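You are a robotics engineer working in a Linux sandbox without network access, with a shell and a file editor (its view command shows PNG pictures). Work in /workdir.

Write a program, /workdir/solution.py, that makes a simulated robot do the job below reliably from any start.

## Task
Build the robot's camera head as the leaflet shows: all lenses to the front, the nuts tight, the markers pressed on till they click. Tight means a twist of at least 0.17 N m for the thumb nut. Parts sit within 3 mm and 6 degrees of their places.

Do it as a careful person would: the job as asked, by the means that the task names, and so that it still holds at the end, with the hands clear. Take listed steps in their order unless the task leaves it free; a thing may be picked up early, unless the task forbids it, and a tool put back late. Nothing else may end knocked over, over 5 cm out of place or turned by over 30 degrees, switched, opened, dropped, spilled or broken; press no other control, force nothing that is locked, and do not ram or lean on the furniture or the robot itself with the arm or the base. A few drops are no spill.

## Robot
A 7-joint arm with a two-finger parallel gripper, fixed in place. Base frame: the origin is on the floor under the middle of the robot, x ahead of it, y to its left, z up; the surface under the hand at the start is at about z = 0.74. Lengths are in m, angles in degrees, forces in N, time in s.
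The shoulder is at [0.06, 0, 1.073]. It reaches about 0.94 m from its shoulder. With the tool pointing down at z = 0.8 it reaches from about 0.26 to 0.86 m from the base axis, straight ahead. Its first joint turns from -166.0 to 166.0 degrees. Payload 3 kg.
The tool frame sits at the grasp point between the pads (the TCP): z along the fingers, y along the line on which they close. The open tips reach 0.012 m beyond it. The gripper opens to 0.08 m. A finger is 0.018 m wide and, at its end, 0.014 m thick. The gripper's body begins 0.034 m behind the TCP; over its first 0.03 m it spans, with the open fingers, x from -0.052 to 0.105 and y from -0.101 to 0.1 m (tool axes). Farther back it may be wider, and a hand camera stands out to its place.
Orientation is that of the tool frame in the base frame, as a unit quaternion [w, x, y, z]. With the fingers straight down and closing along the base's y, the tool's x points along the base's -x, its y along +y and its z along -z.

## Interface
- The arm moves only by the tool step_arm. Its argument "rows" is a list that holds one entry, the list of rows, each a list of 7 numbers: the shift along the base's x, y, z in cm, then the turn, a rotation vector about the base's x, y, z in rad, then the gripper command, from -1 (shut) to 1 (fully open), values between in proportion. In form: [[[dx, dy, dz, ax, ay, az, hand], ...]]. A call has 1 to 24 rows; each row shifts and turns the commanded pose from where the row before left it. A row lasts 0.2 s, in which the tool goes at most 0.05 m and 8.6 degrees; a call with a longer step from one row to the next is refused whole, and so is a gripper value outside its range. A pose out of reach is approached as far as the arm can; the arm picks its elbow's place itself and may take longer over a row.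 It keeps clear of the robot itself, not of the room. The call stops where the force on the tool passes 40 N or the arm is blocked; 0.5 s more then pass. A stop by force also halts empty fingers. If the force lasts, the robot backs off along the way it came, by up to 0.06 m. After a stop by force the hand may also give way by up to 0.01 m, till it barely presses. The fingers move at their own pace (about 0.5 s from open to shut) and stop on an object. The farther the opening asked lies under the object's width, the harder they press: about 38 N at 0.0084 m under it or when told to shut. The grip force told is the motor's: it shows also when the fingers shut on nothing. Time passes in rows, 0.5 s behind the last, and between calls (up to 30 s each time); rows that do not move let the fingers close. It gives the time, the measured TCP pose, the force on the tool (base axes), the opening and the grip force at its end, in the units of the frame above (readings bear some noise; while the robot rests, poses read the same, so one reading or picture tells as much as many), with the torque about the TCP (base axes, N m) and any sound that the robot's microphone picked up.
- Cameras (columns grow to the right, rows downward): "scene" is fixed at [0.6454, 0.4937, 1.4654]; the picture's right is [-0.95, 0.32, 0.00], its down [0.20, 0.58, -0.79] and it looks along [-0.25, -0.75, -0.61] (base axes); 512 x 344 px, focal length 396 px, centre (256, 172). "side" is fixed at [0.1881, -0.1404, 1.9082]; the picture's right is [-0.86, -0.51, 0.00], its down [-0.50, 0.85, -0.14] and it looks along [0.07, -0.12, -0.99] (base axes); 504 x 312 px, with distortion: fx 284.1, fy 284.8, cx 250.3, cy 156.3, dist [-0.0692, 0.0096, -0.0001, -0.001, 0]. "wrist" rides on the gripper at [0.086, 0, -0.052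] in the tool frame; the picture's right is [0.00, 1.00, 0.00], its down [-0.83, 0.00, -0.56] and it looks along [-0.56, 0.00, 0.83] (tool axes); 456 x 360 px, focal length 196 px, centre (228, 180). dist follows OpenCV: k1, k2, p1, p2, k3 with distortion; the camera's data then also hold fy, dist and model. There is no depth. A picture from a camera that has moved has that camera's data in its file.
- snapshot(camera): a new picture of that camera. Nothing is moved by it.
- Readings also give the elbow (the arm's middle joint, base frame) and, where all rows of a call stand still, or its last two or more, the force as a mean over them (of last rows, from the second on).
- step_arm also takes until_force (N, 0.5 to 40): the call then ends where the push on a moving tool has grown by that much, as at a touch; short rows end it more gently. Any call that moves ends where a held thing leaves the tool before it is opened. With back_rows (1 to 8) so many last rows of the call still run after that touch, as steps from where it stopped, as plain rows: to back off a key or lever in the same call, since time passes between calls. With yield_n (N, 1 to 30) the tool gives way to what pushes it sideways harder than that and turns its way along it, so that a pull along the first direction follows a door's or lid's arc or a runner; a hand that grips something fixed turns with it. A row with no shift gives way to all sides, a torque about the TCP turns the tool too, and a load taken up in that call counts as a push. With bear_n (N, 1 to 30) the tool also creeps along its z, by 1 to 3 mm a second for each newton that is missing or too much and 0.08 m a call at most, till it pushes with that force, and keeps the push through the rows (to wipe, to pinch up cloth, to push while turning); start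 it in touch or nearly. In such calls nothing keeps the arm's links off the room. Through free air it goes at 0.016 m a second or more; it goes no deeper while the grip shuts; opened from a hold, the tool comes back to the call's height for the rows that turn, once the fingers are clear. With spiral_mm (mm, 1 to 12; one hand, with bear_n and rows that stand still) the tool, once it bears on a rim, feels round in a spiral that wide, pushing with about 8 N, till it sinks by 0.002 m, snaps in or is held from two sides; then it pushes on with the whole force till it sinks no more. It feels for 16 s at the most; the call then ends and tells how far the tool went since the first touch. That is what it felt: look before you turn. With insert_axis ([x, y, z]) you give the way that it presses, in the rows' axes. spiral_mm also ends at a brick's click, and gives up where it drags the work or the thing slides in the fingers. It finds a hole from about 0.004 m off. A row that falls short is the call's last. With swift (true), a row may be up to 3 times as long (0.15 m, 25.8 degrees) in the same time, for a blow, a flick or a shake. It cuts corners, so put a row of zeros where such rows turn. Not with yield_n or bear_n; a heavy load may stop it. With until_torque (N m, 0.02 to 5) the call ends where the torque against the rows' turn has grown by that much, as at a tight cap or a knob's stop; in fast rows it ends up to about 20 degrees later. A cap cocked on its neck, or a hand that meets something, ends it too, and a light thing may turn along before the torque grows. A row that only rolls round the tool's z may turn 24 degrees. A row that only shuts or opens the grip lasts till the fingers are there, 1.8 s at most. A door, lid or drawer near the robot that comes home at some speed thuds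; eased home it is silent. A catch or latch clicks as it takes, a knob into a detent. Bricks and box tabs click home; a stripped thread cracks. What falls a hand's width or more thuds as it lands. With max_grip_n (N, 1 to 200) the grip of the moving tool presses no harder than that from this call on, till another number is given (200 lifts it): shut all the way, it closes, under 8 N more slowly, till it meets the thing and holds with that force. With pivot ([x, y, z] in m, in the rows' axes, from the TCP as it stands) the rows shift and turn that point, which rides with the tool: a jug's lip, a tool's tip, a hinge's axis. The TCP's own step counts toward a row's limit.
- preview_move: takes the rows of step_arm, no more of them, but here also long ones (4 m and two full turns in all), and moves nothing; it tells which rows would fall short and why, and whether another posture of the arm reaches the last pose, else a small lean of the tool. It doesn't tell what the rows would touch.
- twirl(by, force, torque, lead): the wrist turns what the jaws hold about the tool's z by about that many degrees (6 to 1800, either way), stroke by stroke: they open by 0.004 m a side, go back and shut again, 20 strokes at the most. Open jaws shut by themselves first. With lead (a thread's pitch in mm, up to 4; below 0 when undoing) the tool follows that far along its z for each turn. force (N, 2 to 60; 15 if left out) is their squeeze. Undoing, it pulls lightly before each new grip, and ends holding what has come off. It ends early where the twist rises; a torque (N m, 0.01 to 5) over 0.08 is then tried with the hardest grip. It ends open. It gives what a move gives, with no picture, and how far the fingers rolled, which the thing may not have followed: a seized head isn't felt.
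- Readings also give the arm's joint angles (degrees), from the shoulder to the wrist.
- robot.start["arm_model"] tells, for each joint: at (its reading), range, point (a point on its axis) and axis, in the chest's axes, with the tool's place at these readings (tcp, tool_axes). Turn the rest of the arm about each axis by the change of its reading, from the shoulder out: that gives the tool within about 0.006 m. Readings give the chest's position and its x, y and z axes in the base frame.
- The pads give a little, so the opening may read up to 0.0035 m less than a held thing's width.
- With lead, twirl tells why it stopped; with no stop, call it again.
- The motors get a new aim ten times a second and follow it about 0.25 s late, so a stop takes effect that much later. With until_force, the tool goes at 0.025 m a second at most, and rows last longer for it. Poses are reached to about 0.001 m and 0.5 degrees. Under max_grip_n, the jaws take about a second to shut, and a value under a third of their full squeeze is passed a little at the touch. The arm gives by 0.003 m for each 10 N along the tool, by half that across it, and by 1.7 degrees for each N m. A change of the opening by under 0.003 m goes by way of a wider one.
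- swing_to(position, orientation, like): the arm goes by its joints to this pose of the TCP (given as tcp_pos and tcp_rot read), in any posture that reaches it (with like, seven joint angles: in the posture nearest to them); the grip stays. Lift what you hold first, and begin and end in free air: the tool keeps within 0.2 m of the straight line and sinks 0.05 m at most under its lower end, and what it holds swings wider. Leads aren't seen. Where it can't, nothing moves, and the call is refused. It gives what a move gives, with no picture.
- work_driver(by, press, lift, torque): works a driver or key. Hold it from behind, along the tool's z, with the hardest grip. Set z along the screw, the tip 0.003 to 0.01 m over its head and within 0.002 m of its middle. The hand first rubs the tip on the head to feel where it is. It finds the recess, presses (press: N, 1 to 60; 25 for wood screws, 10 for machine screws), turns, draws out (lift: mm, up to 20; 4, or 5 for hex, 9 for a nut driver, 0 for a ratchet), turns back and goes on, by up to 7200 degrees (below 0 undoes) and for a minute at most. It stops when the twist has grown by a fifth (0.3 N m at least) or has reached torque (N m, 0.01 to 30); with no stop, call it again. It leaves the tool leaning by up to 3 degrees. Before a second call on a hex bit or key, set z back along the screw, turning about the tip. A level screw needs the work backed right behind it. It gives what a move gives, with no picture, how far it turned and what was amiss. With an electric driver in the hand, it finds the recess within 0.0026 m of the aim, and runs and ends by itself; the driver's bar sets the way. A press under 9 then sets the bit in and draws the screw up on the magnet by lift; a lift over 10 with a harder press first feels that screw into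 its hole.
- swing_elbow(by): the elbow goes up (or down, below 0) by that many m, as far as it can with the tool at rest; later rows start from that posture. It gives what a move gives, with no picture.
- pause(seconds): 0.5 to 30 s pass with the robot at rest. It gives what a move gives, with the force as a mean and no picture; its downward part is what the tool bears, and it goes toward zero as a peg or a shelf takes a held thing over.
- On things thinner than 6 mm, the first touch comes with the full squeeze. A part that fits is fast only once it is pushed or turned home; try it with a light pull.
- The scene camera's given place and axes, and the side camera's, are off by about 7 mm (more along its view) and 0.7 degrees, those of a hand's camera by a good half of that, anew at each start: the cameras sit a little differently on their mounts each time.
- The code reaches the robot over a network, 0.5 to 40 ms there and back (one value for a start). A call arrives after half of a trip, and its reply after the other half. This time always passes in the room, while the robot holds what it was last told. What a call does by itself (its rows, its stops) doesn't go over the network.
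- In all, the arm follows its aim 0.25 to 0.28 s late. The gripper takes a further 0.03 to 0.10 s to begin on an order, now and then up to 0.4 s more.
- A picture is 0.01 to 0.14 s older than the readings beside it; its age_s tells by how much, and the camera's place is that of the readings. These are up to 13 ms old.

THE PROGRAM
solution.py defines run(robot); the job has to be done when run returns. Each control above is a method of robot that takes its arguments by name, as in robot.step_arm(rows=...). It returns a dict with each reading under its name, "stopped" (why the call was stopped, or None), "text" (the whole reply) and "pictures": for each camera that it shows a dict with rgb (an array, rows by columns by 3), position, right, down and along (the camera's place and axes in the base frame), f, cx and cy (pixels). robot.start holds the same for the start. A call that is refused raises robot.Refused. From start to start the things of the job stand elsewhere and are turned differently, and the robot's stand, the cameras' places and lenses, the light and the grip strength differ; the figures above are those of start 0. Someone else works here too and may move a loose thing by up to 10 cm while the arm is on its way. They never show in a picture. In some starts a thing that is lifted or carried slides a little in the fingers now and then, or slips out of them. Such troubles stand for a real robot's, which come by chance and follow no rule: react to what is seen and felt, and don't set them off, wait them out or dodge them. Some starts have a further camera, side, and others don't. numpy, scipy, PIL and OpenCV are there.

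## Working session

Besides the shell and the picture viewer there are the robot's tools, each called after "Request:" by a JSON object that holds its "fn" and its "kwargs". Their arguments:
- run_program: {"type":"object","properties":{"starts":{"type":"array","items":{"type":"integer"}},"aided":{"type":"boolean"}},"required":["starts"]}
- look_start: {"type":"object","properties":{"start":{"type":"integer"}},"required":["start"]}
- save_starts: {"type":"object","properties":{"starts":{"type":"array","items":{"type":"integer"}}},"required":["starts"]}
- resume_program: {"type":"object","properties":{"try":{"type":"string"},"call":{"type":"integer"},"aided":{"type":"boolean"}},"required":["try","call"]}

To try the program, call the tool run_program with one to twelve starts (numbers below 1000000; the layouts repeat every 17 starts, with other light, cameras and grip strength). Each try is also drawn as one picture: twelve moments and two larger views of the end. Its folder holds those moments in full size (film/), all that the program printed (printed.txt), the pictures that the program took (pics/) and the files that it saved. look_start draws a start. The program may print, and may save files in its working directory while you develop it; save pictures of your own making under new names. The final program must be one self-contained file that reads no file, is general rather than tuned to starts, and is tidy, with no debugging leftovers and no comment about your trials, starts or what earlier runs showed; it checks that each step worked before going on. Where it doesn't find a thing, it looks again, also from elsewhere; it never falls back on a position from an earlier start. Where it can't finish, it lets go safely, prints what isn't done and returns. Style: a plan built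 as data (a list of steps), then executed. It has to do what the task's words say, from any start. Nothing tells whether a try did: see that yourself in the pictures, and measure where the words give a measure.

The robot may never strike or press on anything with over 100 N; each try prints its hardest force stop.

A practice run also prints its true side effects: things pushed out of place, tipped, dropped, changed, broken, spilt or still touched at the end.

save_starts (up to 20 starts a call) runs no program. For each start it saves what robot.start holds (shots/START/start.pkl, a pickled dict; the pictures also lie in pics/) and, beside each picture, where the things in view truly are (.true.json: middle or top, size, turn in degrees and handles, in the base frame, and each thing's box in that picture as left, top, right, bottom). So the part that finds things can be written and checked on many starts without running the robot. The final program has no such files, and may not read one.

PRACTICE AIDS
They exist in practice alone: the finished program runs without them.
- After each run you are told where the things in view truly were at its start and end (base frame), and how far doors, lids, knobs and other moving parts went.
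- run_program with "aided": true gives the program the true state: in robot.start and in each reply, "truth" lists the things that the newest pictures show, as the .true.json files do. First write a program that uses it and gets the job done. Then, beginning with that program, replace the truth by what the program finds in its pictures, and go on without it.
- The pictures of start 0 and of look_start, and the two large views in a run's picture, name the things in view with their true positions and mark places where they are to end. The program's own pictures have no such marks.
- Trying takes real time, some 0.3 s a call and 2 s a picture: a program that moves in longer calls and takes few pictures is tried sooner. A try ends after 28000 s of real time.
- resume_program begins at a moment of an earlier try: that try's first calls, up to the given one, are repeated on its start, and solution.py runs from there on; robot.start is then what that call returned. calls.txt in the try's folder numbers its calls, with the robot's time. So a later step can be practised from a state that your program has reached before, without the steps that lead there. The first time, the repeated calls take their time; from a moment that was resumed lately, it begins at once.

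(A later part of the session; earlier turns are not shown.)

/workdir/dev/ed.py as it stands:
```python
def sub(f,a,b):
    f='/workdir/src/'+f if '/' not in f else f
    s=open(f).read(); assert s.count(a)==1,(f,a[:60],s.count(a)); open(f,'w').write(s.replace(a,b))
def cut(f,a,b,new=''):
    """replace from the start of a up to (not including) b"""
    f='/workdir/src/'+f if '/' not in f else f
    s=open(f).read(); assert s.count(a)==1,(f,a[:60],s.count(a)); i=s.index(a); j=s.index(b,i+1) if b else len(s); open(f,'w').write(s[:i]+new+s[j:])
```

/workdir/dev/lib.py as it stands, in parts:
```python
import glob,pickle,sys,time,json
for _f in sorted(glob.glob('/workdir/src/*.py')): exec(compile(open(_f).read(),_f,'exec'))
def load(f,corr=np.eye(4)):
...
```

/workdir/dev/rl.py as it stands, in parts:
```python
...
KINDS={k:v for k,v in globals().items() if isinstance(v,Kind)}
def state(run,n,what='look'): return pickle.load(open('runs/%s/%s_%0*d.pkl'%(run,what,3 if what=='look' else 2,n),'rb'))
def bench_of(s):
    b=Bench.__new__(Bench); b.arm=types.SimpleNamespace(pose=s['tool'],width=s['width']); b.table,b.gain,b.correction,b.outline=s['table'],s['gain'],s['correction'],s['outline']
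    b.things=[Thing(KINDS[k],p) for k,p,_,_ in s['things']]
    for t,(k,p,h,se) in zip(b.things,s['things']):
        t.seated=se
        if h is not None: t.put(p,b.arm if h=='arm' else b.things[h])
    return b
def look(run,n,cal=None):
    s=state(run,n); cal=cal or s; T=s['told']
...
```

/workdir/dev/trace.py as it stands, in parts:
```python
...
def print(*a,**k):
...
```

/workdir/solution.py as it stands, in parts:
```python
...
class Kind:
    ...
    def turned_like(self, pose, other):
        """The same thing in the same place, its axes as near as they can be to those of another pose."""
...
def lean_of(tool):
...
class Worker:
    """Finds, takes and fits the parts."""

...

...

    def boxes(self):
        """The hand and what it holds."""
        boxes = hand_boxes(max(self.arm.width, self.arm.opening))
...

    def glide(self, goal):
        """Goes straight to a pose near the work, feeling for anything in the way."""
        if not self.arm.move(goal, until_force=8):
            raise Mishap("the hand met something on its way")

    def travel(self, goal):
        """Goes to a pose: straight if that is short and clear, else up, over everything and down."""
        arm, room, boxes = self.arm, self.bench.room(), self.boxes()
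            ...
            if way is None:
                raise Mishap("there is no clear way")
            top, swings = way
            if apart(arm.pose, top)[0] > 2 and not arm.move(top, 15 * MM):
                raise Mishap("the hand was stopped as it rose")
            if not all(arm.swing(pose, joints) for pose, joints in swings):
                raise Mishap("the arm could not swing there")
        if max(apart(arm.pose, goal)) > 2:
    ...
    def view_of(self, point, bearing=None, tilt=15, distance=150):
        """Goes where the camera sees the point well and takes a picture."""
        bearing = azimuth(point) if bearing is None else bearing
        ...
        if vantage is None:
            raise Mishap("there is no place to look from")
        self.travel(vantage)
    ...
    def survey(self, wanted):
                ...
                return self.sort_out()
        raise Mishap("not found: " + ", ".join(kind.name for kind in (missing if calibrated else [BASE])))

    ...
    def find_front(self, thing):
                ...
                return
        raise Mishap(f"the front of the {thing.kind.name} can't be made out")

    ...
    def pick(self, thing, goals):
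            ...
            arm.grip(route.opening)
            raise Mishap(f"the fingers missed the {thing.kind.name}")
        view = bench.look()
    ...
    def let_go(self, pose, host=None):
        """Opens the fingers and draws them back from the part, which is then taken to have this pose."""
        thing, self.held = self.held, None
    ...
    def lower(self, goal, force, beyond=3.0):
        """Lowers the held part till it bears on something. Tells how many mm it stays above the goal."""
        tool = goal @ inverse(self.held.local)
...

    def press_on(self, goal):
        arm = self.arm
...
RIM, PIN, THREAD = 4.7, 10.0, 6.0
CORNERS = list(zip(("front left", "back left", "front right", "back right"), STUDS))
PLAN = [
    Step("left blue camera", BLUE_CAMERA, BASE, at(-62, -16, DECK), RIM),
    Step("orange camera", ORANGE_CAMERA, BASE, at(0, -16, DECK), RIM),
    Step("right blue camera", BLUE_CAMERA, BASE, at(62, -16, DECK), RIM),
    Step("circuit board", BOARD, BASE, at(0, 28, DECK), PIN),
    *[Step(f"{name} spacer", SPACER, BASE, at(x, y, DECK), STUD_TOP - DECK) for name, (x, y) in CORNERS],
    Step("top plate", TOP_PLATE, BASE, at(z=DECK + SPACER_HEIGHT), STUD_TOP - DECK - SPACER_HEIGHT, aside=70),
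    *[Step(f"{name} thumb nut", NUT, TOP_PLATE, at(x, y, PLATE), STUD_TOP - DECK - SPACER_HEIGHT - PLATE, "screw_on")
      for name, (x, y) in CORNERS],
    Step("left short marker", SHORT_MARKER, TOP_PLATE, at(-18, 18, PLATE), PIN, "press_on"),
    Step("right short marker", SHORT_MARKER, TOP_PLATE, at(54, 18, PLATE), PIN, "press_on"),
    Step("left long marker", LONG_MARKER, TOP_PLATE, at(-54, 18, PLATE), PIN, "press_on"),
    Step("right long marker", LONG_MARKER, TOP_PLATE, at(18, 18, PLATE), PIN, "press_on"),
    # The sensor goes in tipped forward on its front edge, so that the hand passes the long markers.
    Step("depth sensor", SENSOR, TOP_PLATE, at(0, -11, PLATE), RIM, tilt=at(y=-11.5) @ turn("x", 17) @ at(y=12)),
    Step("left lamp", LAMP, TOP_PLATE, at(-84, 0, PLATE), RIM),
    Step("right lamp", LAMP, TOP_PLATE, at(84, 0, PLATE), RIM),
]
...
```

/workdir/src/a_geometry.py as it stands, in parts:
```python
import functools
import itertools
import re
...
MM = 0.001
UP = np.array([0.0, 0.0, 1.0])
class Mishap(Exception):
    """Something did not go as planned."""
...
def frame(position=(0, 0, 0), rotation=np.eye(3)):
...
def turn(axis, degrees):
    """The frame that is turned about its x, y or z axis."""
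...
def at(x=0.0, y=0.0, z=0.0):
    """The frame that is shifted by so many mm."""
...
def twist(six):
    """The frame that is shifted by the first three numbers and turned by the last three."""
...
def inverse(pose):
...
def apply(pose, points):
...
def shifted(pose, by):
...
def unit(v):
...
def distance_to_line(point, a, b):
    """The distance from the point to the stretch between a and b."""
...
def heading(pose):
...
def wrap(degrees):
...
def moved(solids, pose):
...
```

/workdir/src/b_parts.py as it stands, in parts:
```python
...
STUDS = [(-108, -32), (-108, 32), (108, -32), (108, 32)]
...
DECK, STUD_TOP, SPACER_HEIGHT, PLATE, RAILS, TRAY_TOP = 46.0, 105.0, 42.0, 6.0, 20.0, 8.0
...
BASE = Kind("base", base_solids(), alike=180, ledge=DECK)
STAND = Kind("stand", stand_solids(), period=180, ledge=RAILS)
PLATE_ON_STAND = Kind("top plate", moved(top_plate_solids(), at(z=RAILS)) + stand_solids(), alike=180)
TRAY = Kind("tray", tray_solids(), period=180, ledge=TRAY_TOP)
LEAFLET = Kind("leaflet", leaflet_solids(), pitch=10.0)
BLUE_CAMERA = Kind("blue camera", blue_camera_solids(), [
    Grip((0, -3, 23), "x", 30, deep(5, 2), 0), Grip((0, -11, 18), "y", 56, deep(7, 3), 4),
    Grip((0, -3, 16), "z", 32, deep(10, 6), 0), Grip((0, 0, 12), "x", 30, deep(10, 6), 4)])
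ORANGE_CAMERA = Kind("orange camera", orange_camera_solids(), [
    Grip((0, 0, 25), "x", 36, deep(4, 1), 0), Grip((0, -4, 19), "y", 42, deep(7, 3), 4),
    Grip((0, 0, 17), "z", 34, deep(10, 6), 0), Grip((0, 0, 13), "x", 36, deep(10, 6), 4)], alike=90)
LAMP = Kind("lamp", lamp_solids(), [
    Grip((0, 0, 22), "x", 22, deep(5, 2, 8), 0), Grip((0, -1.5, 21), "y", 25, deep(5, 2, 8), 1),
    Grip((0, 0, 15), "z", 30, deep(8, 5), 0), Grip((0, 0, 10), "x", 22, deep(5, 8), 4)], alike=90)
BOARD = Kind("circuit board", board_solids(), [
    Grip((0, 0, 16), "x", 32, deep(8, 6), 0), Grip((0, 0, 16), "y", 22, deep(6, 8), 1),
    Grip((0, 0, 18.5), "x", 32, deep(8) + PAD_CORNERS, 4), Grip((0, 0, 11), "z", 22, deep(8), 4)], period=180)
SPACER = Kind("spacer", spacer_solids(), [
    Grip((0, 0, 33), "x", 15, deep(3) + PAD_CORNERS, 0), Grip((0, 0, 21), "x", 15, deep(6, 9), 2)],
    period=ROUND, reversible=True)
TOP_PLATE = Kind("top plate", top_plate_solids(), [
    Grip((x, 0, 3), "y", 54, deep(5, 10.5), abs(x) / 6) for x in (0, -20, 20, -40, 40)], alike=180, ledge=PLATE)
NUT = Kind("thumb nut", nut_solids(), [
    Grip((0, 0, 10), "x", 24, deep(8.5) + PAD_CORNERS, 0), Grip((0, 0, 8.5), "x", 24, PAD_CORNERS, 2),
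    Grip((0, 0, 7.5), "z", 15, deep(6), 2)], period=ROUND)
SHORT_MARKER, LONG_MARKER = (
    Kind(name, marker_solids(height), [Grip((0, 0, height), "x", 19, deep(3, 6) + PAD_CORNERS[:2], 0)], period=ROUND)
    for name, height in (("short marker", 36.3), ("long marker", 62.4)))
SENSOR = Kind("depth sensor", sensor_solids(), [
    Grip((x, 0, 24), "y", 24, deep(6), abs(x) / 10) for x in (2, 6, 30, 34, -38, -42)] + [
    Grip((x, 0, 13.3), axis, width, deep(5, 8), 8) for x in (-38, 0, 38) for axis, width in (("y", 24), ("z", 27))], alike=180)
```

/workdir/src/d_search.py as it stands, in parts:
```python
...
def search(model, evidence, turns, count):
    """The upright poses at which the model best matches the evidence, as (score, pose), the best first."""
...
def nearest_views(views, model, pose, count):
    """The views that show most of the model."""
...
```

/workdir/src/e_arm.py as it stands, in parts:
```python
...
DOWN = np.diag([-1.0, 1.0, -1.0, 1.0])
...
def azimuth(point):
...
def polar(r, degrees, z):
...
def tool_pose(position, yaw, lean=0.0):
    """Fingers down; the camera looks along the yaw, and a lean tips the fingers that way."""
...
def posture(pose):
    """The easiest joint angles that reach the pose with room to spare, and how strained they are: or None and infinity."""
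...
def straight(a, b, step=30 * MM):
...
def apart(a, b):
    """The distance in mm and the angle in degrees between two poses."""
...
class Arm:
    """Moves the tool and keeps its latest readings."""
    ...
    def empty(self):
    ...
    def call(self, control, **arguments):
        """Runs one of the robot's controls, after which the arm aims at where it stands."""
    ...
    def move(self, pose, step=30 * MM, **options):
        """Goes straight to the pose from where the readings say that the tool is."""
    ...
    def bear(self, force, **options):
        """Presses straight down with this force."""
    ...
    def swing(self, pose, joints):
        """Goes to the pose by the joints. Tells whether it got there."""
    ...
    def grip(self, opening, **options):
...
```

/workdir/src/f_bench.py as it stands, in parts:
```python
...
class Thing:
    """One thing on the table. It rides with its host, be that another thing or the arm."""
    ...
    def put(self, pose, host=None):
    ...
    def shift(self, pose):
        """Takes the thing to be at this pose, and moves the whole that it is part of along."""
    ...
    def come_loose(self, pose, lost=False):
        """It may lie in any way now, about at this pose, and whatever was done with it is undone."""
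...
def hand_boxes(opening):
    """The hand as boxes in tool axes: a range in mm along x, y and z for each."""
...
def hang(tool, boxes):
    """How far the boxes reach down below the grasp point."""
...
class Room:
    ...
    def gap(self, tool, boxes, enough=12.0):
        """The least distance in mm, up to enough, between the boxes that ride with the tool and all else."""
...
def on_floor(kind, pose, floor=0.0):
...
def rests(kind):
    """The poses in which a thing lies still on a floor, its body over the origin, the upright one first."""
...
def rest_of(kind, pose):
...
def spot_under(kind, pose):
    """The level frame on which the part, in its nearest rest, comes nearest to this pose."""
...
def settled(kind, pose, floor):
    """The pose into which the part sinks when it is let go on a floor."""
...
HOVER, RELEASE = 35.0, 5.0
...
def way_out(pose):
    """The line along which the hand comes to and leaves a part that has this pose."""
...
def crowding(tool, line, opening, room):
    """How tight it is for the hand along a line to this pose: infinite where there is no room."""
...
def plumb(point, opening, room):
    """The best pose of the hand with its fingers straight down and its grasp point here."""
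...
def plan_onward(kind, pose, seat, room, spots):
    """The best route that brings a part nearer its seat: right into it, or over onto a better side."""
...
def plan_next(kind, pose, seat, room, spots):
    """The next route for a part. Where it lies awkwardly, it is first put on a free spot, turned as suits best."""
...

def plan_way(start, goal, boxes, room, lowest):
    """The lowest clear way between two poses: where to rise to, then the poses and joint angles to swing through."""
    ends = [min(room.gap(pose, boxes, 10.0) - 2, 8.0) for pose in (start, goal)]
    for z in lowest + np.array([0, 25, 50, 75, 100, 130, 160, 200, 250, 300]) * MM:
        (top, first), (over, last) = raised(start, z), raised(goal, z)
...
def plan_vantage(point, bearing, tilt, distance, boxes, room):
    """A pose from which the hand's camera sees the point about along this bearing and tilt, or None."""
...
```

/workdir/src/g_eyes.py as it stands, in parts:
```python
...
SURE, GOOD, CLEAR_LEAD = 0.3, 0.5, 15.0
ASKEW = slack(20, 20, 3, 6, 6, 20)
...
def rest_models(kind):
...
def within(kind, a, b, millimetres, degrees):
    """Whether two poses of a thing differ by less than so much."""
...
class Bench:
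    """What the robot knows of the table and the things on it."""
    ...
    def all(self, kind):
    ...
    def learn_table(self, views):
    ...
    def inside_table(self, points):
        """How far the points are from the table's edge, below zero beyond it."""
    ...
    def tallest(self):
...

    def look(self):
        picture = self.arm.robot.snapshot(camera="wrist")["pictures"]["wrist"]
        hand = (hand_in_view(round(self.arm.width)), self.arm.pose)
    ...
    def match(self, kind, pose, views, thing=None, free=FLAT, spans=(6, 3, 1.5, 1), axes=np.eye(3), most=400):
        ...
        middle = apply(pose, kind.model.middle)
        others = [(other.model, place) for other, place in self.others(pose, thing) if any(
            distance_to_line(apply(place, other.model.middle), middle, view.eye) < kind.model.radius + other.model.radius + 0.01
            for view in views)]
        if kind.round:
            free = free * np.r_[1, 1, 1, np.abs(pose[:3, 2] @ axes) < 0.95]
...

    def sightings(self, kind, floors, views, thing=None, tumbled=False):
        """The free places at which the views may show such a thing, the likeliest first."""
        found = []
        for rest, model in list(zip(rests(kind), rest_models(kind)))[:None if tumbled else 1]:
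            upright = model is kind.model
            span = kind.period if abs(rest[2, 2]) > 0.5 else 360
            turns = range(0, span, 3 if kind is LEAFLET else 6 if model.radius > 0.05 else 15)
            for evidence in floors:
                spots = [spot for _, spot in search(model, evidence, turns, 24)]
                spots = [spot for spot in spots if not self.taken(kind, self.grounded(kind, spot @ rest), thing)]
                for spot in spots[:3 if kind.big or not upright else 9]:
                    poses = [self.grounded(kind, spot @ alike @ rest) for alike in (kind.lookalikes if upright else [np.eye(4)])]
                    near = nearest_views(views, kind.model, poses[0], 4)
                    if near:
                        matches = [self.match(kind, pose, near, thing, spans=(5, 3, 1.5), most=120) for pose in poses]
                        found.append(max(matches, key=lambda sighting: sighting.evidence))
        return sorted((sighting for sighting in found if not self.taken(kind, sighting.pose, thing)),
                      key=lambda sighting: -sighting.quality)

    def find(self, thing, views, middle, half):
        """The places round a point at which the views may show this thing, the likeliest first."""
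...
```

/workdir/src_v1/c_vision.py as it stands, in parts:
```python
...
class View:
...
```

```bash
cd /workdir && python - <<'E'
exec(open('/workdir/dev/ed.py').read())
cut('g_eyes.py','    def sightings(','    def find(','''    def sightings(self, kind, floors, views, thing=None, tumbled=False):
        """The free places at which the views may show such a thing, the likeliest first."""
        found, highest = [], np.inf if tumbled or kind.big else self.table + (TRAY_TOP + 1) * MM
        for number, evidence in itertools.product(range(len(rests(kind)) if tumbled else 1), floors):
            rest, model = rests(kind)[number], rest_models(kind)[number]
            step = 3 if kind is LEAFLET else 6 if model.radius > 0.05 else 15
            turns = range(0, kind.period if abs(rest[2, 2]) > 0.5 else 360, step)
            poses = (self.grounded(kind, spot @ rest) for _, spot in search(model, evidence, turns, 24))
            poses = (pose for pose in poses if pose[2, 3] < highest and not self.taken(kind, pose, thing))
            for pose in itertools.islice(poses, 3 if kind.big or number else 9):
                near = nearest_views(views, kind.model, pose, 4)
                matches = [self.match(kind, pose @ alike, near, thing, spans=(5, 3, 1.5), most=120)
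                           for alike in kind.lookalikes[:1 if number else None] if near]
                found += sorted(matches, key=lambda sighting: sighting.evidence)[-1:]
        return sorted((sighting for sighting in found if not self.taken(kind, sighting.pose, thing)),
                      key=lambda sighting: -sighting.quality)

''')
E
cat > src/h_job.py <<'E'


# ---------------------------------------------------------------- the work

SWEEPS = [((0.36, 0.62), 1.05), ((0.5, 0.3), 1.08), ((0.68, 0.42), 1.07)]
TIPS, SUNK, TIGHT = 12.0, 2.4, 0.25


class Worker:
    """Finds, takes and fits the parts."""

    def __init__(self, robot):
        self.arm = Arm(robot)
        self.bench = Bench(self.arm)
        self.bench.learn_table([View(robot.start["pictures"]["scene"])])
        self.sweeps, self.overviews, self.checked = itertools.cycle(SWEEPS), [], []
        self.held = self.bias = None

    def done(self):
        """The names of the steps whose work still stands."""
        return self.checked + [name for thing in self.bench.things for name in thing.steps]

    # ---- getting about

    def boxes(self):
        """The hand and what it holds."""
        boxes = hand_boxes(max(self.arm.width, self.arm.opening))
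        if self.held:
            corners = apply(self.held.local, self.held.kind.model.corners) / MM
            boxes = np.vstack([boxes, [np.c_[corners.min(0), corners.max(0)]]])
        return boxes

    def glide(self, goal):
        """Goes straight to a pose near the work, feeling for anything in the way."""
        if not self.arm.move(goal, until_force=8):
            raise Mishap("the hand met something on its way")

    def travel(self, goal):
        """Goes to a pose: straight if that is short and clear, else up, over everything and down."""
        arm, room, boxes = self.arm, self.bench.room(), self.boxes()
        need = min(room.gap(arm.pose, boxes), room.gap(goal, boxes)) - 2
        near = np.linalg.norm((goal - arm.pose)[:2, 3]) < 40 * MM and apart(goal, arm.pose)[1] < 12
        if not (near and all(room.gap(pose, boxes) >= need for pose in straight(arm.pose, goal, 10 * MM))):
            way = plan_way(arm.pose, goal, boxes, room, self.bench.tallest() + 16 * MM)
            if way is None:
                raise Mishap("there is no clear way")
            top, swings = way
            if apart(arm.pose, top)[0] > 2 and not arm.move(top, 15 * MM):
                raise Mishap("the hand was stopped as it rose")
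            if not all(arm.swing(pose, joints) for pose, joints in swings):
                raise Mishap("the arm could not swing there")
        if max(apart(arm.pose, goal)) > 2:
            self.glide(goal)

    def stand_clear(self):
        bearing = np.clip(azimuth(self.arm.pose[:3, 3]), -100, 100)
        self.travel(tool_pose(polar(0.42, bearing, 1.06), bearing))

    def view_of(self, point, bearing, tilt, distance):
        """Goes where the camera sees the point well and takes a picture."""
        vantage = plan_vantage(point, bearing, tilt, distance, self.boxes(), self.bench.room())
        if vantage is None:
            raise Mishap("there is no place to look from")
        self.travel(vantage)
        return self.bench.look()

    def sweep(self):
        """Pictures of the table from high arcs round the robot, other ones each time."""
        arm, bench, views = self.arm, self.bench, []
        if arm.pose[2, 3] < 1.02:
            self.stand_clear()
        rings, z = next(self.sweeps)
        for ring in rings:
            inside = [a for a in range(-160, 161, 2) if bench.inside_table(polar(max(ring, 0.6), a, 0)) > 0.13] or [-30, 30]
            bearings = np.linspace(inside[0], inside[-1], 2 + (inside[-1] - inside[0]) // 22)
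            here = azimuth(arm.pose[:3, 3])
            for bearing in bearings[::1 if abs(here - bearings[0]) < abs(here - bearings[-1]) else -1]:
                pose = tool_pose(polar(ring, bearing, z), bearing, -15)
                joints = posture(pose)[0]
                if joints is not None and arm.swing(pose, joints):
                    views.append(bench.look())
        bench.learn_table(views)
        return views

    # ---- getting to know the table

    def find_base(self, step):
        """Finds the base and uses it to learn the camera's exact place and the table's height."""
        bench, far = self.bench, self.sweep()
        bench.learn_colours(far)
        bench.things = []
        if bench.take_stock([LEAFLET, BASE], bench.balanced(far), 0.15):
            raise Mishap("the base or the leaflet is not to be seen")
        base, = bench.all(BASE)
        near = [self.view_of(base.middle, azimuth(base.middle) + aside, tilt, 200)
                for aside, tilt in ((-60, 48), (0, -8), (60, 22), (120, 48), (180, 22), (240, -8))]
        if not (bench.calibrate(base, near, far) and bench.calibrate(base, near, far, self.feel_deck(base) - DECK * MM)):
            raise Mishap("the views of the base do not agree")
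        bench.things, self.overviews = [base], bench.balanced(far + near)
        self.checked.append(step.name)

    def feel_deck(self, base):
        """The height of the base's deck, as the fingertips feel it."""
        arm = self.arm
        arm.grip(4)
        above = plumb(apply(base.pose, np.array([0, 25, DECK + TIPS + 8]) * MM), 4, self.bench.room())
        self.travel(above)
        missed = arm.follow([shifted(above, -z * MM * UP) for z in range(1, 17)], until_force=2)
        height = arm.pose[2, 3] - TIPS * MM
        arm.move(shifted(above, 20 * MM * UP))
        if missed:
            raise Mishap("the base is not where it seemed to be")
        return height

    def find_parts(self, step):
        """Takes stock of all that the plan needs. A further try has new views and also looks for parts that lie askew."""
        bench, views, self.overviews = self.bench, self.overviews, []
        parts = [other.kind for other in PLAN if other.action == "fit" and other.kind is not TOP_PLATE]
        missing = bench.take_stock([LEAFLET, BASE, TRAY, PLATE_ON_STAND, *parts], views or self.sweep(), tumbled=not views)
        if missing:
            raise Mishap("not found: " + ", ".join(kind.name for kind in missing))
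        both, = bench.all(PLATE_ON_STAND)
        bench.things.remove(both)
        bench.things += [Thing(STAND, both.pose), Thing(TOP_PLATE, both.pose @ at(z=RAILS))]
        self.checked.append(step.name)

    def examine(self, thing):
        """Looks at a part from its sides till it is clear how it lies and which side is its front."""
        bench, views = self.bench, []
        front = heading(spot_under(thing.kind, thing.pose)) + 90
        front += 180 * (abs(wrap(front - azimuth(thing.middle))) > 90)
        for aside in (-45, 45, 135, -135) if thing.tumbled else (0, 180, 90, -90):
            tilt = 40 if thing.tumbled or thing.kind is SENSOR else 15
            views.append(self.view_of(thing.middle, front + aside, tilt, 110 + 600 * thing.kind.model.radius))
            if not thing.tumbled and not bench.follow(thing, views[-1]):
                views = views[-1:]
            best, *others = bench.ways(thing, views, ASKEW if thing.tumbled else FLAT)
            thing.shift(best.pose)
            if len(views) > thing.tumbled and all(best.evidence > other.evidence + CLEAR_LEAD for other in others):
                break
        thing.examined = best.quality > SURE
        thing.lost = not thing.examined
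        if thing.lost:
            raise Mishap(f"the {thing.kind.name} can't be made out")

    def seek(self, thing):
        """Looks for a lost thing round the place where it was, then all over the table."""
        bench, last = self.bench, thing.pose
        middle, refuted = np.r_[thing.middle[:2], bench.table], []
        for half in (0.16, 0.3, 0.9):
            if half < 0.5:
                views = [self.view_of(middle, azimuth(middle) + aside, 15, 150 + 700 * half) for aside in (-100, 0, 100)]
            else:
                views = self.sweep()
            for sighting in bench.find(thing, views, middle, half)[:4]:
                if sighting.quality > 0.6 * SURE and all(apart(sighting.pose, pose)[0] > 30 for pose in refuted):
                    thing.shift(sighting.pose)
                    thing.lost = False
                    with contextlib.suppress(Mishap):
                        return self.examine(thing)
                    thing.shift(last)
                    thing.lost = True
                    refuted.append(sighting.pose)
            thing.tumbled |= not thing.kind.big
        raise Mishap(f"the {thing.kind.name} is nowhere to be seen")

    # ---- taking and setting down

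    def fetch(self, kind, seat):
        """Takes a part in a grasp that suits the seat. Returns the pose, of all like ones, in which it is to go there."""
        bench = self.bench

        def effort(thing):
            return not thing.tumbled, plan_onward(kind, thing.pose, seat, bench.room(thing), []).cost

        thing = min((thing for thing in bench.all(kind) if not thing.seated), key=effort)
        for _ in range(6):
            if not thing.examined and (thing.tumbled or len(kind.lookalikes) > 1):
                self.examine(thing)
            route = plan_next(kind, thing.pose, seat, bench.room(thing), bench.free_spots(thing))
            if route.cost == np.inf:
                thing.examined = False
                raise Mishap(f"there is no way to grip the {kind.name}")
            if self.pick(thing, route):
                if route.final:
                    return route.place.pose
                self.set_down(route.place.pose)
        raise Mishap(f"the {kind.name} does not come to lie as it should")

    def pick(self, thing, route):
        """Grips and lifts the thing, unless a last look shows that something has moved."""
        arm, bench = self.arm, self.bench
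        thing.put(route.pick.pose)
        grasp, line = inverse(thing.pose) @ route.pick.tool, way_out(thing.pose)
        arm.opening = route.pick.opening
        self.travel(shifted(route.pick.tool, HOVER * MM * line))
        if abs(arm.width - arm.opening) > 2:
            arm.grip(arm.opening)
        view = bench.look()
        if not bench.follow(thing, view) or bench.notice(view, thing):
            return False
        thing.examined = False
        self.glide(shifted(thing.pose @ grasp, 25 * MM * line))
        self.glide(thing.pose @ grasp)
        arm.grip(0)
        if abs(arm.width + 1 - route.grasp.width) > 4:
            raise Mishap(f"the fingers missed the {thing.kind.name}")
        view = bench.look()
        standing = bench.match(thing.kind, thing.pose, [view], thing).pose
        self.held = thing
        thing.put(standing, arm)
        self.bias = inverse(self.in_hand(view, standing).pose) @ standing
        arm.move(shifted(arm.pose, HOVER * MM * line), 10 * MM)
        return True

    def in_hand(self, view, guess):
        return self.bench.match(self.held.kind, guess, [view], self.held, slack(3, 0.5, 3, 0.5, 6, 1), axes=self.arm.pose[:3, :3])

    def check_hold(self, view):
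        """Finds out how the held part sits in the fingers now. Tells whether it has stayed put."""
        thing, tool = self.held, self.arm.pose
        best = self.in_hand(view, thing.pose)
        if best.quality < 0.7:
            slides = [at(x, 0, z) @ turn("y", tip) for x in (0, -6, 6) for z in (0, 5, 10) for tip in (0, -14, 14)]
            slid = max((self.in_hand(view, tool @ slide @ thing.local) for slide in slides), key=lambda way: way.quality)
            best = slid if slid.quality > best.quality + 0.15 else best
        if within(thing.kind, best.pose @ self.bias, thing.pose, 1.8, 4):
            return True
        thing.put(best.pose @ self.bias, self.arm)
        return False

    def lower(self, goal, force, beyond=3.0):
        """Lowers the held part till it bears on something. Tells how many mm it stays above the goal."""
        tool = goal @ inverse(self.held.local)
        heights = np.arange(self.arm.pose[2, 3] - tool[2, 3] - 2.2 * MM, -beyond * MM, -2.2 * MM)
        self.arm.aim = self.arm.pose
        self.arm.follow([shifted(tool, z * UP) for z in [*heights, -beyond * MM]], until_force=force)
        return self.short_of(goal)

    def short_of(self, goal):
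        return (self.held.pose - goal)[2, 3] / MM

    def let_go(self, pose, host=None):
        """Opens the fingers and draws them back from the part, which is then taken to have this pose."""
        thing, self.held = self.held, None
        line = way_out(thing.pose)
        thing.put(pose, host)
        self.arm.grip(self.arm.width + 1 + RELEASE)
        self.arm.move(shifted(self.arm.aim, HOVER * MM * line), 6 * MM)

    def set_down(self, goal):
        """Puts the held part on the table."""
        kind, tool = self.held.kind, goal @ inverse(self.held.local)
        self.travel(shifted(tool, 30 * MM * UP))
        self.check_hold(self.bench.look())
        goal = on_floor(kind, tool @ self.held.local, self.bench.table)
        if self.lower(goal, 3) > 8:
            raise Mishap(f"something lies where the {kind.name} was to be put down")
        self.let_go(settled(kind, goal, self.bench.table))

    def put_aside(self):
        """Puts the held part on a free spot as it is, to be taken anew."""
        thing, room = self.held, self.bench.room()
        for spot, yaw in itertools.product(self.bench.free_spots(thing), (0, 180, 90, -90)):
            turned = turn("z", azimuth(spot) + yaw - heading(self.arm.pose)) @ frame(rotation=thing.pose[:3, :3])
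            goal = on_floor(thing.kind, shifted(turned, spot), self.bench.table)
            tool = shifted(goal @ inverse(thing.local), 10 * MM * UP)
            if posture(tool)[1] + crowding(tool, UP, self.arm.width + RELEASE, room) < np.inf:
                return self.set_down(goal)
        raise Mishap(f"there is no place to put the {thing.kind.name} down")

    # ---- the ways to fit a part

    def set_in(self, goal):
        for _ in range(2):
            if self.lower(goal, 4) < SUNK:
                return True
            self.arm.bear(8, spiral_mm=4)
        return self.short_of(goal) < SUNK

    def tip_in(self, goal):
        """Stands the part on its front edge and draws that up to the rim, so that the back can sink in."""
        if not self.set_in(goal):
            return False
        arm, forward = self.arm, unit(-goal[:3, 1] * [1, 1, 0])
        arm.move(shifted(arm.pose, 1.8 * MM * UP))
        arm.follow([shifted(arm.aim, k * 0.5 * MM * forward) for k in range(1, 14)], until_force=2)
        return self.lower(shifted(self.held.pose, -self.short_of(goal) * MM * UP), 4) < SUNK

    def press_on(self, goal):
        arm = self.arm
        arm.sounds = []
        if self.lower(goal, 3) > 4:
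            arm.bear(5, spiral_mm=3)
        for force in (12, 20, 28):
            if "snap" not in arm.sounds and self.short_of(goal) < 4:
                arm.bear(force)
        return "snap" in arm.sounds

    def line_up(self, step, host, seat):
        """Brings the held part just over its seat on the host."""
        def entry():
            return shifted(host.pose @ seat, (step.entry + 4) * MM * UP) @ inverse(self.held.local)

        for _ in range(4):
            self.travel(shifted(entry(), 20 * MM * way_out(host.pose @ seat)) @ at(y=step.aside))
            view = self.bench.look()
            if not self.check_hold(view):
                tool = host.pose @ seat @ inverse(self.held.local)
                if posture(tool)[1] + crowding(tool, UP, self.arm.width, self.bench.room()) == np.inf:
                    raise Mishap(f"the {step.kind.name} has slid too far in the fingers")
            elif self.bench.follow(host, view):
                break
        if step.aside:
            self.arm.move(shifted(entry(), 20 * MM * UP))
        self.glide(entry())

    # ---- the steps of the plan

    def fit(self, step):
        bench = self.bench
        host, = bench.all(step.host)
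        seat = inverse(host.pose) @ self.fetch(step.kind, host.pose @ step.seat @ step.tilt)
        thing = self.held
        for _ in range(3):
            self.line_up(step, host, seat)
            if getattr(self, step.way)(host.pose @ seat):
                break
            self.arm.move(shifted(self.arm.pose, (step.entry + 5) * MM * UP), 5 * MM)
        else:
            raise Mishap(f"the {step.kind.name} would not go in")
        thing.tumbled = False
        self.let_go(host.pose @ seat @ inverse(step.tilt), host.root)
        view = bench.look()
        bench.follow(host, view)
        seen = bench.match(thing.kind, thing.pose, [view], thing)
        if seen.quality < 0.45 or not within(thing.kind, seen.pose, thing.pose, 1.6, 3):
            self.check_seats([thing], host)
        thing.steps.append(step.name)

    def tighten(self, step):
        """Runs a nut down its stud till it has twice withstood the twist."""
        arm, bench = self.arm, self.bench
        host, = bench.all(step.host)
        nut = min(bench.all(NUT), key=lambda nut: apart(nut.pose, host.pose @ step.seat)[0])

        def grasp_point():
            return apply(host.pose @ step.seat, (8.5 + TIPS) * MM * UP)

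        arm.opening = 34
        self.travel(shifted(plumb(grasp_point(), arm.opening, bench.room(nut)), 25 * MM * UP))
        bench.follow(host, bench.look())
        stops = 0
        for _ in range(12):
            self.glide(tool_pose(grasp_point(), heading(arm.pose @ DOWN)))
            stops += "torque" in str(arm.call("twirl", by=540, force=15, torque=TIGHT, lead=1.0)["stopped"])
            arm.opening = arm.width
            if stops == 2:
                break
        arm.move(shifted(arm.pose, HOVER * MM * UP), 6 * MM)
        if stops < 2:
            raise Mishap("the thumb nut does not get tight")
        nut.put(host.pose @ step.seat, host.root)
        nut.steps.append(step.name)

    def check_seats(self, things, host):
        """Looks at fitted parts from three sides. One that is not in its place counts as loose again."""
        bench, middle = self.bench, np.mean([thing.middle for thing in things], axis=0)
        distance = 190 if len(things) > 1 else 110 + 600 * things[0].kind.model.radius
        views = [self.view_of(middle, heading(host.pose) + 90 + aside, 40, distance) for aside in (-45, 45, 180)]
        bench.follow(host, views[-1])
        host.shift(bench.match(host.kind, host.pose, views, host).pose)
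        for thing in things:
            best = bench.ways(thing, views, ASKEW)[0]
            if best.quality < SURE or not within(thing.kind, best.pose, thing.pose, 2.7, 5.5):
                thing.come_loose(best.pose)
                raise Mishap(f"the {thing.kind.name} does not sit in its place")

    def inspect(self, step):
        bench = self.bench
        self.check_seats([thing for kind in step.kind for thing in bench.all(kind)], *bench.all(step.host))
        self.checked.append(step.name)

    def withdraw(self, step):
        self.stand_clear()
        self.checked.append(step.name)

    # ---- after a mishap

    def free_hand(self):
        """Backs off and leaves the hand empty."""
        arm, thing = self.arm, self.held
        if thing and arm.empty:
            self.held = None
            thing.come_loose(on_floor(thing.kind, thing.pose, self.bench.table), lost=True)
        if arm.opening == 0 and not self.held:
            arm.grip(arm.width + 1 + RELEASE)
        if arm.pose[2, 3] < self.bench.tallest() + 30 * MM:
            arm.move(shifted(arm.pose, 25 * MM * UP), 5 * MM, until_force=20)
        if self.held:
            self.put_aside()

    def recover(self):
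        self.free_hand()
        for thing in self.bench.things:
            if thing.lost:
                self.seek(thing)


# ---------------------------------------------------------------- the plan

Step = namedtuple("Step", "name action kind host seat entry way tilt aside",
                  defaults=(None, None, None, 0.0, "set_in", np.eye(4), 0))
RIM, PIN, THREAD = 4.7, 10.0, 6.0
PATIENCE = 6
CORNERS = list(zip(("front left", "back left", "front right", "back right"), STUDS))
STUD_END = STUD_TOP - DECK - SPACER_HEIGHT
PLAN = [
    Step("find the base", "find_base"),
    Step("find the parts", "find_parts"),
    Step("left blue camera", "fit", BLUE_CAMERA, BASE, at(-62, -16, DECK), RIM),
    Step("orange camera", "fit", ORANGE_CAMERA, BASE, at(0, -16, DECK), RIM),
    Step("right blue camera", "fit", BLUE_CAMERA, BASE, at(62, -16, DECK), RIM),
    Step("circuit board", "fit", BOARD, BASE, at(0, 28, DECK), PIN),
    *[Step(f"{name} spacer", "fit", SPACER, BASE, at(x, y, DECK), STUD_TOP - DECK) for name, (x, y) in CORNERS],
    Step("check the lower deck", "inspect", (BLUE_CAMERA, ORANGE_CAMERA, BOARD, SPACER), BASE),
    Step("top plate", "fit", TOP_PLATE, BASE, at(z=DECK + SPACER_HEIGHT), STUD_END, aside=70),
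    *[step for name, (x, y) in CORNERS for step in (
        Step(f"{name} thumb nut", "fit", NUT, TOP_PLATE, at(x, y, PLATE + THREAD), STUD_END - PLATE - THREAD),
        Step(f"tighten the {name} thumb nut", "tighten", NUT, TOP_PLATE, at(x, y, PLATE)))],
    Step("left short marker", "fit", SHORT_MARKER, TOP_PLATE, at(-18, 18, PLATE), PIN, "press_on"),
    Step("right short marker", "fit", SHORT_MARKER, TOP_PLATE, at(54, 18, PLATE), PIN, "press_on"),
    Step("left long marker", "fit", LONG_MARKER, TOP_PLATE, at(-54, 18, PLATE), PIN, "press_on"),
    Step("right long marker", "fit", LONG_MARKER, TOP_PLATE, at(18, 18, PLATE), PIN, "press_on"),
    # The sensor goes in tipped forward on its front edge, so that the hand passes the long markers.
    Step("depth sensor", "fit", SENSOR, TOP_PLATE, at(0, -11, PLATE), RIM, "tip_in", at(y=-9.5) @ turn("x", 18) @ at(y=12)),
    Step("left lamp", "fit", LAMP, TOP_PLATE, at(-84, 0, PLATE), RIM),
    Step("right lamp", "fit", LAMP, TOP_PLATE, at(84, 0, PLATE), RIM),
    Step("check the upper deck", "inspect", (SHORT_MARKER, LONG_MARKER, SENSOR, LAMP), TOP_PLATE),
    Step("take the hand away", "withdraw"),
]


def run(robot):
    worker, setbacks, troubled = Worker(robot), Counter(), False

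    def open_steps():
        return [step for step in PLAN if step.name not in worker.done()]

    while open_steps() and max(setbacks.values(), default=0) < PATIENCE:
        step = open_steps()[0]
        try:
            if troubled:
                worker.recover()
            getattr(worker, step.action)(step)
            troubled = False
            print("done:", step.name)
        except Exception as mishap:
            troubled = True
            setbacks[step.name] += 1
            print(f"setback at {step.name}: {mishap}")
    if open_steps():
        for last_act in (worker.free_hand, worker.free_hand, worker.stand_clear):
            with contextlib.suppress(Exception):
                last_act()
        print("NOT DONE:", ", ".join(step.name for step in open_steps()))
E
python - <<'E'
exec(open('/workdir/dev/ed.py').read())
sub('a_geometry.py','import functools\n','import contextlib\nimport functools\n')
sub('f_bench.py','''def plan_way(start, goal, boxes, room, lowest):''','''def plan_way(start, goal, boxes, room, tallest):''')
sub('f_bench.py','''    for z in lowest + np.array(''','''    lowest = tallest + max(hang(start, boxes), hang(goal, boxes))
    for z in lowest + np.array(''')
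E
```

```text
(no output)
```

```bash
cd /workdir && python - <<'E'
exec(open('/workdir/dev/ed.py').read())
sub('h_job.py','''        thing.tumbled = False
        self.let_go(''','''        thing.steps, thing.tumbled = [step.name], False
        self.let_go(''')
sub('h_job.py','''            self.check_seats([thing], host)
        thing.steps.append(step.name)
''','''            self.check_seats([thing], host)
''')
sub('h_job.py','if self.lower(goal, 3) > 8:','if self.lower(goal, 3) > 12:')
sub('g_eyes.py','''        others = [(other.model, place) for other, place in self.others(pose, thing) if any(
            distance_to_line(apply(place, other.model.middle), middle, view.eye) < kind.model.radius + other.model.radius + 0.01
            for view in views)]
''','''        sights = [(view.eye, middle + 0.08 * unit(middle - view.eye)) for view in views]
        others = [(other.model, place) for other, place in self.others(pose, thing) if any(
            distance_to_line(apply(place, other.model.middle), *sight) < kind.model.radius + other.model.radius for sight in sights)]
''')
E
cat > dev/trace.py <<'E'


# ---- DEV TRACE
import pickle as _pk, time as _time, traceback as _tb, base64 as _b64, zlib as _zl, sys as _sys
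_KINDS={k:v for k,v in globals().items() if isinstance(v,Kind)}; _KN={id(v):k for k,v in _KINDS.items()}
_S={'looks':0,'calls':0,'w':None,'quiet':0}
def _ps(p):
    r=Rotation.from_matrix(p[:3,:3]).as_euler('xyz',degrees=True); return '[%.1f %.1f %.1f|%.1f %.1f %.1f]'%(*(p[:3,3]*1e3),*r)
import builtins as _B
_LOG=open('log.txt','w')
def _log(*a): _B.print('%4d %6.1f'%(_S['calls'],_S['w'].arm.reply['clock']),*a,flush=True,file=_LOG)
_TR=[]
def _truth(r):
    T=r.get('truth') or []
    if isinstance(T,dict): T=[t for v in T.values() for t in v]
    _S['truth']=T
    for t in T:
        c=np.array(t.get('centre',[0,0,0])); C=[(np.linalg.norm(c-o['centre']),i) for i,o in enumerate(_TR) if o['name']==t['name']]
        if C and min(C)[0]<.003 and abs(_TR[min(C)[1]].get('tilt',0)-t.get('tilt',0))<5: continue
        if np.linalg.norm(c-_S['w'].arm.pose[:3,3])<.03 and _S['w'].held: continue
        K=[(np.linalg.norm(c-x.middle),x) for x in _S['w'].bench.things if x.kind.name.split()[-1]==t['name'].split()[-1]]
        if K and (min(k[0] for k in K)>.006 or t.get('tilt',0)>20) and 'find the parts' in _S['w'].checked: _log('  TRUTH',t['name'],t['centre'],'yaw',t.get('yaw'),'tilt',t.get('tilt'),'off %.0f'%(min(k[0] for k in K)*1e3))
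        _TR.append(t)
def _state(w):
    b=w.bench
    return dict(things=[(_KN[id(t.kind)],t.pose,'arm' if t.host is w.arm else b.things.index(t.host) if t.host in b.things else None,dict(steps=list(t.steps),lost=t.lost,tumbled=t.tumbled,examined=t.examined)) for t in b.things],
        table=b.table,gain=b.gain,correction=b.correction,outline=b.outline,tool=w.arm.pose,width=w.arm.width,calls=_S['calls'],opening=w.arm.opening,checked=list(w.checked),bias=w.bias,looks=_S['looks'])
def _restore(w,s):
    b=w.bench; b.table,b.gain,b.correction,b.outline=s['table'],s['gain'],s['correction'],s['outline']
    b.things=[Thing(_KINDS[k],p) for k,p,_,_ in s['things']]
    for t,(k,p,h,flags) in zip(b.things,s['things']):
        t.__dict__.update(flags)
        if h is not None: t.put(p,w.arm if h=='arm' else b.things[h])
    w.arm.opening,w.checked,w.bias=s['opening'],s['checked'],s['bias']; _S['calls'],_S['looks']=s['calls'],s['looks']
    w.held=next((t for t in b.things if t.host is w.arm),None)
def _wrap(cls,name,after=None,before=None):
    f=getattr(cls,name)
    def g(self,*a,**k):
        c=before(self,*a,**k) if before else None
        r=f(self,*a,**k)
        if after: after(self,r,c,*a,**k)
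        return r
    setattr(cls,name,g)
def _after_call(r,control,k):
    _S['calls']+=1
    t=r['text']; extra=[l for l in t.split('\n') if not l.startswith(('clock','tcp_','ft_force','torque','gripper_','joint angles','elbow','chest','truth','joints allow','mean force'))]
    odd=r.get('stopped') or control!='step_arm' and control!='swing_to' or 'heard' in t or 'bear_n' in k
    if odd: _log('  CALL',control,{a:b for a,b in k.items() if a not in('rows','like','orientation','position','insert_axis')},'|',' '.join(extra).replace('the force on the tool changed by as much as was asked','TOUCH').replace("; the commanded pose now lies on the row's line, as far along as the tool got",'').replace('; the commanded pose is now the measured one','')[:400],'F',r['ft_force'],'T',r['torque'],'z %.1f w %.1f'%(r['tcp_pos'][2]*1e3,r['gripper_width']*1e3))
def _after_look(b,v,c):
    _S['calls']+=1; _S['looks']+=1; v.number=_S['looks']
    _pk.dump(dict(_state(_S['w']),truth=_S.get('truth'),png=cv2.imencode('.png',v.raw.astype('u1'))[1],told=v.told,focal=v.focal,centre=v.centre),open('look_%03d.pkl'%_S['looks'],'wb'))
_wrap(Bench,'look',_after_look)
def _quiet(cls,name,after):
    f=getattr(cls,name)
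    def g(self,*a,**k):
        _S['quiet']+=1; t=_time.process_time()
        try: r=f(self,*a,**k)
        finally: _S['quiet']-=1
        after(self,r,_time.process_time()-t,*a,**k); return r
    setattr(cls,name,g)
def _sg(x): return 'q %.2f e %.0f r%d %s'%(x.quality,x.evidence,rest_of(x.kind,x.pose),_ps(x.pose))
_wrap(Bench,'match',lambda b,r,c,kind,pose,views,*a,**k: _S['quiet'] or _log('  match',kind.name,[v.number for v in views],'q %.2f e %.0f'%(r.quality,r.evidence),'d',_ps(inverse(pose)@r.pose)))
_quiet(Bench,'ways',lambda b,r,t,thing,views,free:_log('  ways',thing.kind.name,[v.number for v in views],'%.1fs'%t,_sg(r[0]),'d',_ps(inverse(thing.pose)@r[0].pose),'| next',[(round(x.evidence),rest_of(x.kind,x.pose)) for x in r[1:3]]))
_quiet(Bench,'find',lambda b,r,t,thing,views,m,half:_log('  FIND',thing.kind.name,[v.number for v in views],half,'%.1fs'%t,[_sg(x) for x in r[:3]]))
_quiet(Bench,'notice',lambda b,r,t,*a:(r or t>4) and _log('  NOTICE',r,'%.1fs'%t))
_quiet(Bench,'take_stock',lambda b,r,t,*a,**k:_log('  stock missing',[x.name for x in r],'%.1fs'%t))
_quiet(Worker,'check_hold',lambda w,r,t,view:_log('  hold' if r else '  HOLD CHANGED',[view.number],'%.1fs'%t,_ps(w.held.local)))
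_wrap(Bench,'calibrate',lambda b,r,c,*a:_log('  calibrate',r,'table %.2f'%(b.table*1e3),'corr',_ps(b.correction)))
_p=plan_next
def plan_next(kind,*a):
    t=_time.process_time(); r=_p(kind,*a)
    _log('  route' if r.final else '  DETOUR',kind.name,'cost %.0f'%r.cost,'%.1fs'%(_time.process_time()-t),r.grasp and 'lean %.0f/%.0f w %d to r%d'%(lean_of(r.pick.tool),lean_of(r.place.tool),r.grasp.width,rest_of(kind,r.place.pose))); return r
_wrap(Worker,'pick',lambda w,r,c,thing,*a,**k:r and _log('  picked',thing.kind.name,'w %.1f'%w.arm.width,'local',_ps(thing.local),'bias',_ps(w.bias)))
_wrap(Worker,'lower',lambda w,r,c,*a,**k:_log('  lower short %.2f'%r,'F',w.arm.reply['ft_force'],'off',_ps(inverse(a[0])@w.held.pose)))
_wrap(Worker,'find_parts',lambda w,r,c,*a:[_B.print('       ',t.kind.name,_ps(t.pose),file=_LOG) for t in w.bench.things])
def _before_step(w,step):
    k=[s.name for s in PLAN].index(step.name); _pk.dump(_state(w),open('step_%02d.pkl'%k,'wb')); _log('STEP',k,step.name); _S['step']=k
    if k>=_S.get('stop',99): raise _Stop()
class _Stop(BaseException): pass
for _a in {s.action for s in PLAN}: _wrap(Worker,_a,None,_before_step)
def _after_init(w,r,c,robot):
    _S['w']=w
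    if _S.get('resume'): _restore(w,_S['resume'])
_wrap(Worker,'__init__',_after_init)
_mi=Mishap.__init__
def _mishap(self,*a): _log('MISHAP',*a); Exception.__init__(self,*a)
Mishap.__init__=_mishap
_run=run
class _Spy:
    def __init__(s,r): s._r=r
    def __getattr__(s,n):
        f=getattr(s._r,n)
        if n in('start','Refused'): return f
        def g(**k):
            try: r=f(**k)
            except s._r.Refused as e: _log('  REFUSED',n,str(e)[:200]); raise
            if n=='snapshot':
                try: _truth(r)
                except Exception as e: _log('truth?',repr(e),str(r.get('truth'))[:200])
            else: _after_call(r,n,k)
            return r
        return g
def print(*a,**k):
    _log('PRINT',*a)
    if a[:1]!=('done:',): _B.print(*a,**k)
    e=_sys.exc_info()[1]
    if e is not None and not isinstance(e,Mishap): _tb.print_exc(file=_LOG); _LOG.flush(); _B.print('BUG',repr(e))
def run(robot):
    try: _run(_Spy(robot)); _B.print('END at %.0f s'%_S['w'].arm.reply['clock'])
    except _Stop: _B.print('stopped as asked')
    except Exception: _tb.print_exc(file=_sys.stdout)
E
cat > dev/build.py <<'E'
"""build.py final | dev [stop_step] [extra.py] | resume RUN step_NN|look_NNN [stop_step] [extra.py]"""
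import sys,glob,pickle,base64,zlib
src=''.join(open(f).read() for f in sorted(glob.glob('/workdir/src/*.py')))
a=sys.argv[1:]
extra=''.join(open(x).read() for x in a if x.endswith('.py')); a=[x for x in a if not x.endswith('.py')]
if a[0]!='final':
    src+=open('/workdir/dev/trace.py').read()
    if a[0]=='dev' and len(a)>1: src+='\n_S["stop"]=%d\n'%int(a[1])
    if a[0]=='resume':
        s=pickle.load(open('/workdir/runs/%s/%s.pkl'%(a[1],a[2]),'rb')); s.pop('png',0); s.pop('truth',0)
        src+='\n_S["resume"]=_pk.loads(_zl.decompress(_b64.b64decode(%r)))\n_S["stop"]=%d\nBench.learn_table_=Bench.learn_table\nBench.learn_table=lambda b,v:b.learn_table_(v) if v else None\n'%(base64.b64encode(zlib.compress(pickle.dumps(s))).decode(),int(a[3]) if len(a)>3 else 99)
        src=src.replace('[View(robot.start["pictures"]["scene"])]','[]')
        print('resume at call',s['calls'])
    src+=extra
open('/workdir/solution.py','w').write(src); compile(src,'solution.py','exec'); print(len(src.split('\n')),'lines')
E
python - <<'E'
exec(open('/workdir/dev/ed.py').read())
cut('/workdir/dev/rl.py','def bench_of','def look(','''def bench_of(s):
    b=Bench(types.SimpleNamespace(pose=s['tool'],width=s['width'])); b.table,b.gain,b.correction,b.outline=s['table'],s['gain'],s['correction'],s['outline'].reshape(-1,2)
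    b.things=[Thing(KINDS[k],p) for k,p,_,_ in s['things']]
    for t,(k,p,h,flags) in zip(b.things,s['things']):
        if isinstance(flags,dict): t.__dict__.update(flags)
        if h is not None: t.put(p,b.arm if h=='arm' else b.things[h])
    return b
''')
E
cat > dev/t22.py <<'E'
"""offline survey on traced runs"""
exec(open('dev/rl.py').read())
WANT=[LEAFLET,BASE,TRAY,PLATE_ON_STAND]+[s.kind for s in PLAN if s.action=='fit' and s.kind is not TOP_PLATE]
for run in sys.argv[1:]:
    n=1
    while not any(k=='BASE' for k,*_ in state(run,n)['things']): n+=1
    S=[state(run,k) for k in range(1,n+6)]; far=[look(run,k) for k in range(1,n)]; near=[look(run,k) for k in range(n,n+6)]
    t0=time.time(); B=Bench(None); B.learn_table(far); B.learn_colours(far)
    m=B.take_stock([LEAFLET,BASE],B.balanced(far),.15); base=B.all(BASE)[0]; ok=B.calibrate(base,near,far),B.calibrate(base,near,far,.740)
    B.things=[base]; V=B.balanced(far+near); t1=time.time(); miss=B.take_stock(WANT,V); out=[]
    ref=bench_of(state(run,0 if run<'022' else 2,'step'))
    for t in B.things:
        q=B.match(t.kind,t.pose,nearest_views(V,t.kind.model,t.pose,4),t,spans=(1.5,)).quality
        d=min([apart(t.kind.turned_like(t.pose,o.pose),o.pose) for o in ref.all(t.kind)] or [(0,0)])
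        if q<.55 or d[0]>3 or d[1]>8: out.append('%s %.2f'%(t.kind.name,q)+('(%d,%d)'%d if d[0]>3 or d[1]>8 else ''))
    print(run,len(far),ok,'%.0f+%.0fs'%(t1-t0,time.time()-t1),'missing',[k.name for k in miss],out,flush=True)
E
(python dev/t22.py 021_start{0,2,3,4,5,6} > /tmp/a.txt 2>&1 & python dev/t22.py 021_start{7,8,9,10,11,12} > /tmp/b.txt 2>&1; wait); cat /tmp/a.txt /tmp/b.txt
```

```text
021_start0 10 (True, True) 13+30s missing [] ['leaflet 0.36(4,0)', 'circuit board 0.46']
021_start2 10 (True, True) 17+28s missing [] ['depth sensor 0.78(0,179)']
021_start3 10 (True, True) 15+25s missing [] ['leaflet 0.47(6,0)', 'spacer 0.48']
021_start4 12 (True, True) 16+17s missing [] ['depth sensor 0.51(307,102)', 'long marker 0.53', 'short marker 0.49', 'circuit board 0.48', 'spacer 0.42', 'spacer 0.38']
021_start5 10 (True, True) 10+27s missing [] ['spacer 0.51']
021_start6 10 (True, True) 15+20s missing [] ['leaflet 0.48', 'lamp 0.81(0,90)', 'lamp 0.59(0,15)']
021_start7 12 (True, True) 15+29s missing [] []
021_start8 12 (True, True) 17+28s missing [] ['leaflet 0.48']
021_start9 9 (True, True) 14+20s missing [] ['leaflet 0.50']
021_start10 12 (True, True) 11+18s missing [] ['leaflet 0.54', 'spacer 0.55']
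021_start11 12 (True, True) 13+30s missing [] ['leaflet 0.49']
021_start12 10 (True, True) 17+20s missing [] ['leaflet 0.50(4,0)']
```

```bash
cd /workdir && cat > dev/t23.py <<'E'
"""offline planning of whole job"""
exec(open('dev/rl.py').read())
for run in sys.argv[1:]:
    B=bench_of(state(run,0 if run<'022' else 2,'step')); out=[]; t0=time.time(); B.outline=cv2.approxPolyDP(B.outline,0.01,True)[:,0]
    base=B.all(BASE)[0]
    a=plumb(apply(base.pose,np.array([0,25,DECK+TIPS+8])*MM),4,B.room()); out.append('deck %.0f/%.0f'%(posture(a)[1],B.room().gap(shifted(a,-8*MM*UP),hand_boxes(4)[10:],30)))
    for s in PLAN:
        if s.action=='tighten':
            host,=B.all(s.host); nut=min(B.all(NUT),key=lambda nut:apart(nut.pose,host.pose@s.seat)[0]); p=apply(host.pose@s.seat,20.5*MM*UP); R=B.room(nut)
            out.append('tw%.0f/%.0f'%(posture(plumb(p,34,R))[1],min(R.gap(tool_pose(p,y),hand_boxes(36)[10:],40) for y in range(0,360,10))))
        if s.action!='fit': continue
        host,=B.all(s.host); seat=host.pose@s.seat@s.tilt
        L=[t for t in B.all(s.kind) if not t.seated]; t=min(L,key=lambda t:plan_onward(s.kind,t.pose,seat,B.room(t),[]).cost); txt=s.kind.name[:2]
        for k in range(4):
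            t1=time.time(); r=plan_next(s.kind,t.pose,seat,B.room(t),B.free_spots(t))
            txt+=('%.0f'%r.cost)+('(%.0fs)'%(time.time()-t1) if time.time()-t1>3 else '')
            if r.cost==np.inf: break
            if s.kind is SENSOR and r.final: txt+='g%.1f'%B.room(t).gap(r.place.tool,hand_boxes(29))
            if r.final: break
            txt+='>'; t.put(settled(s.kind,r.place.pose,B.table))
        t.put(host.pose@s.seat,base); out.append(txt)
    print(run[4:],'%.0fs'%(time.time()-t0),' '.join(out),flush=True)
E
(python dev/t23.py 021_start{0,2,3,4,5,6} > /tmp/a.txt 2>&1 & python dev/t23.py 021_start{7,8,9,10,11,12} > /tmp/b.txt 2>&1; wait); cat /tmp/a.txt /tmp/b.txt
```

```text
Still running in the background as job /tmp/bash_jobs.1000/eab1751b2815 (pid 2662).
```

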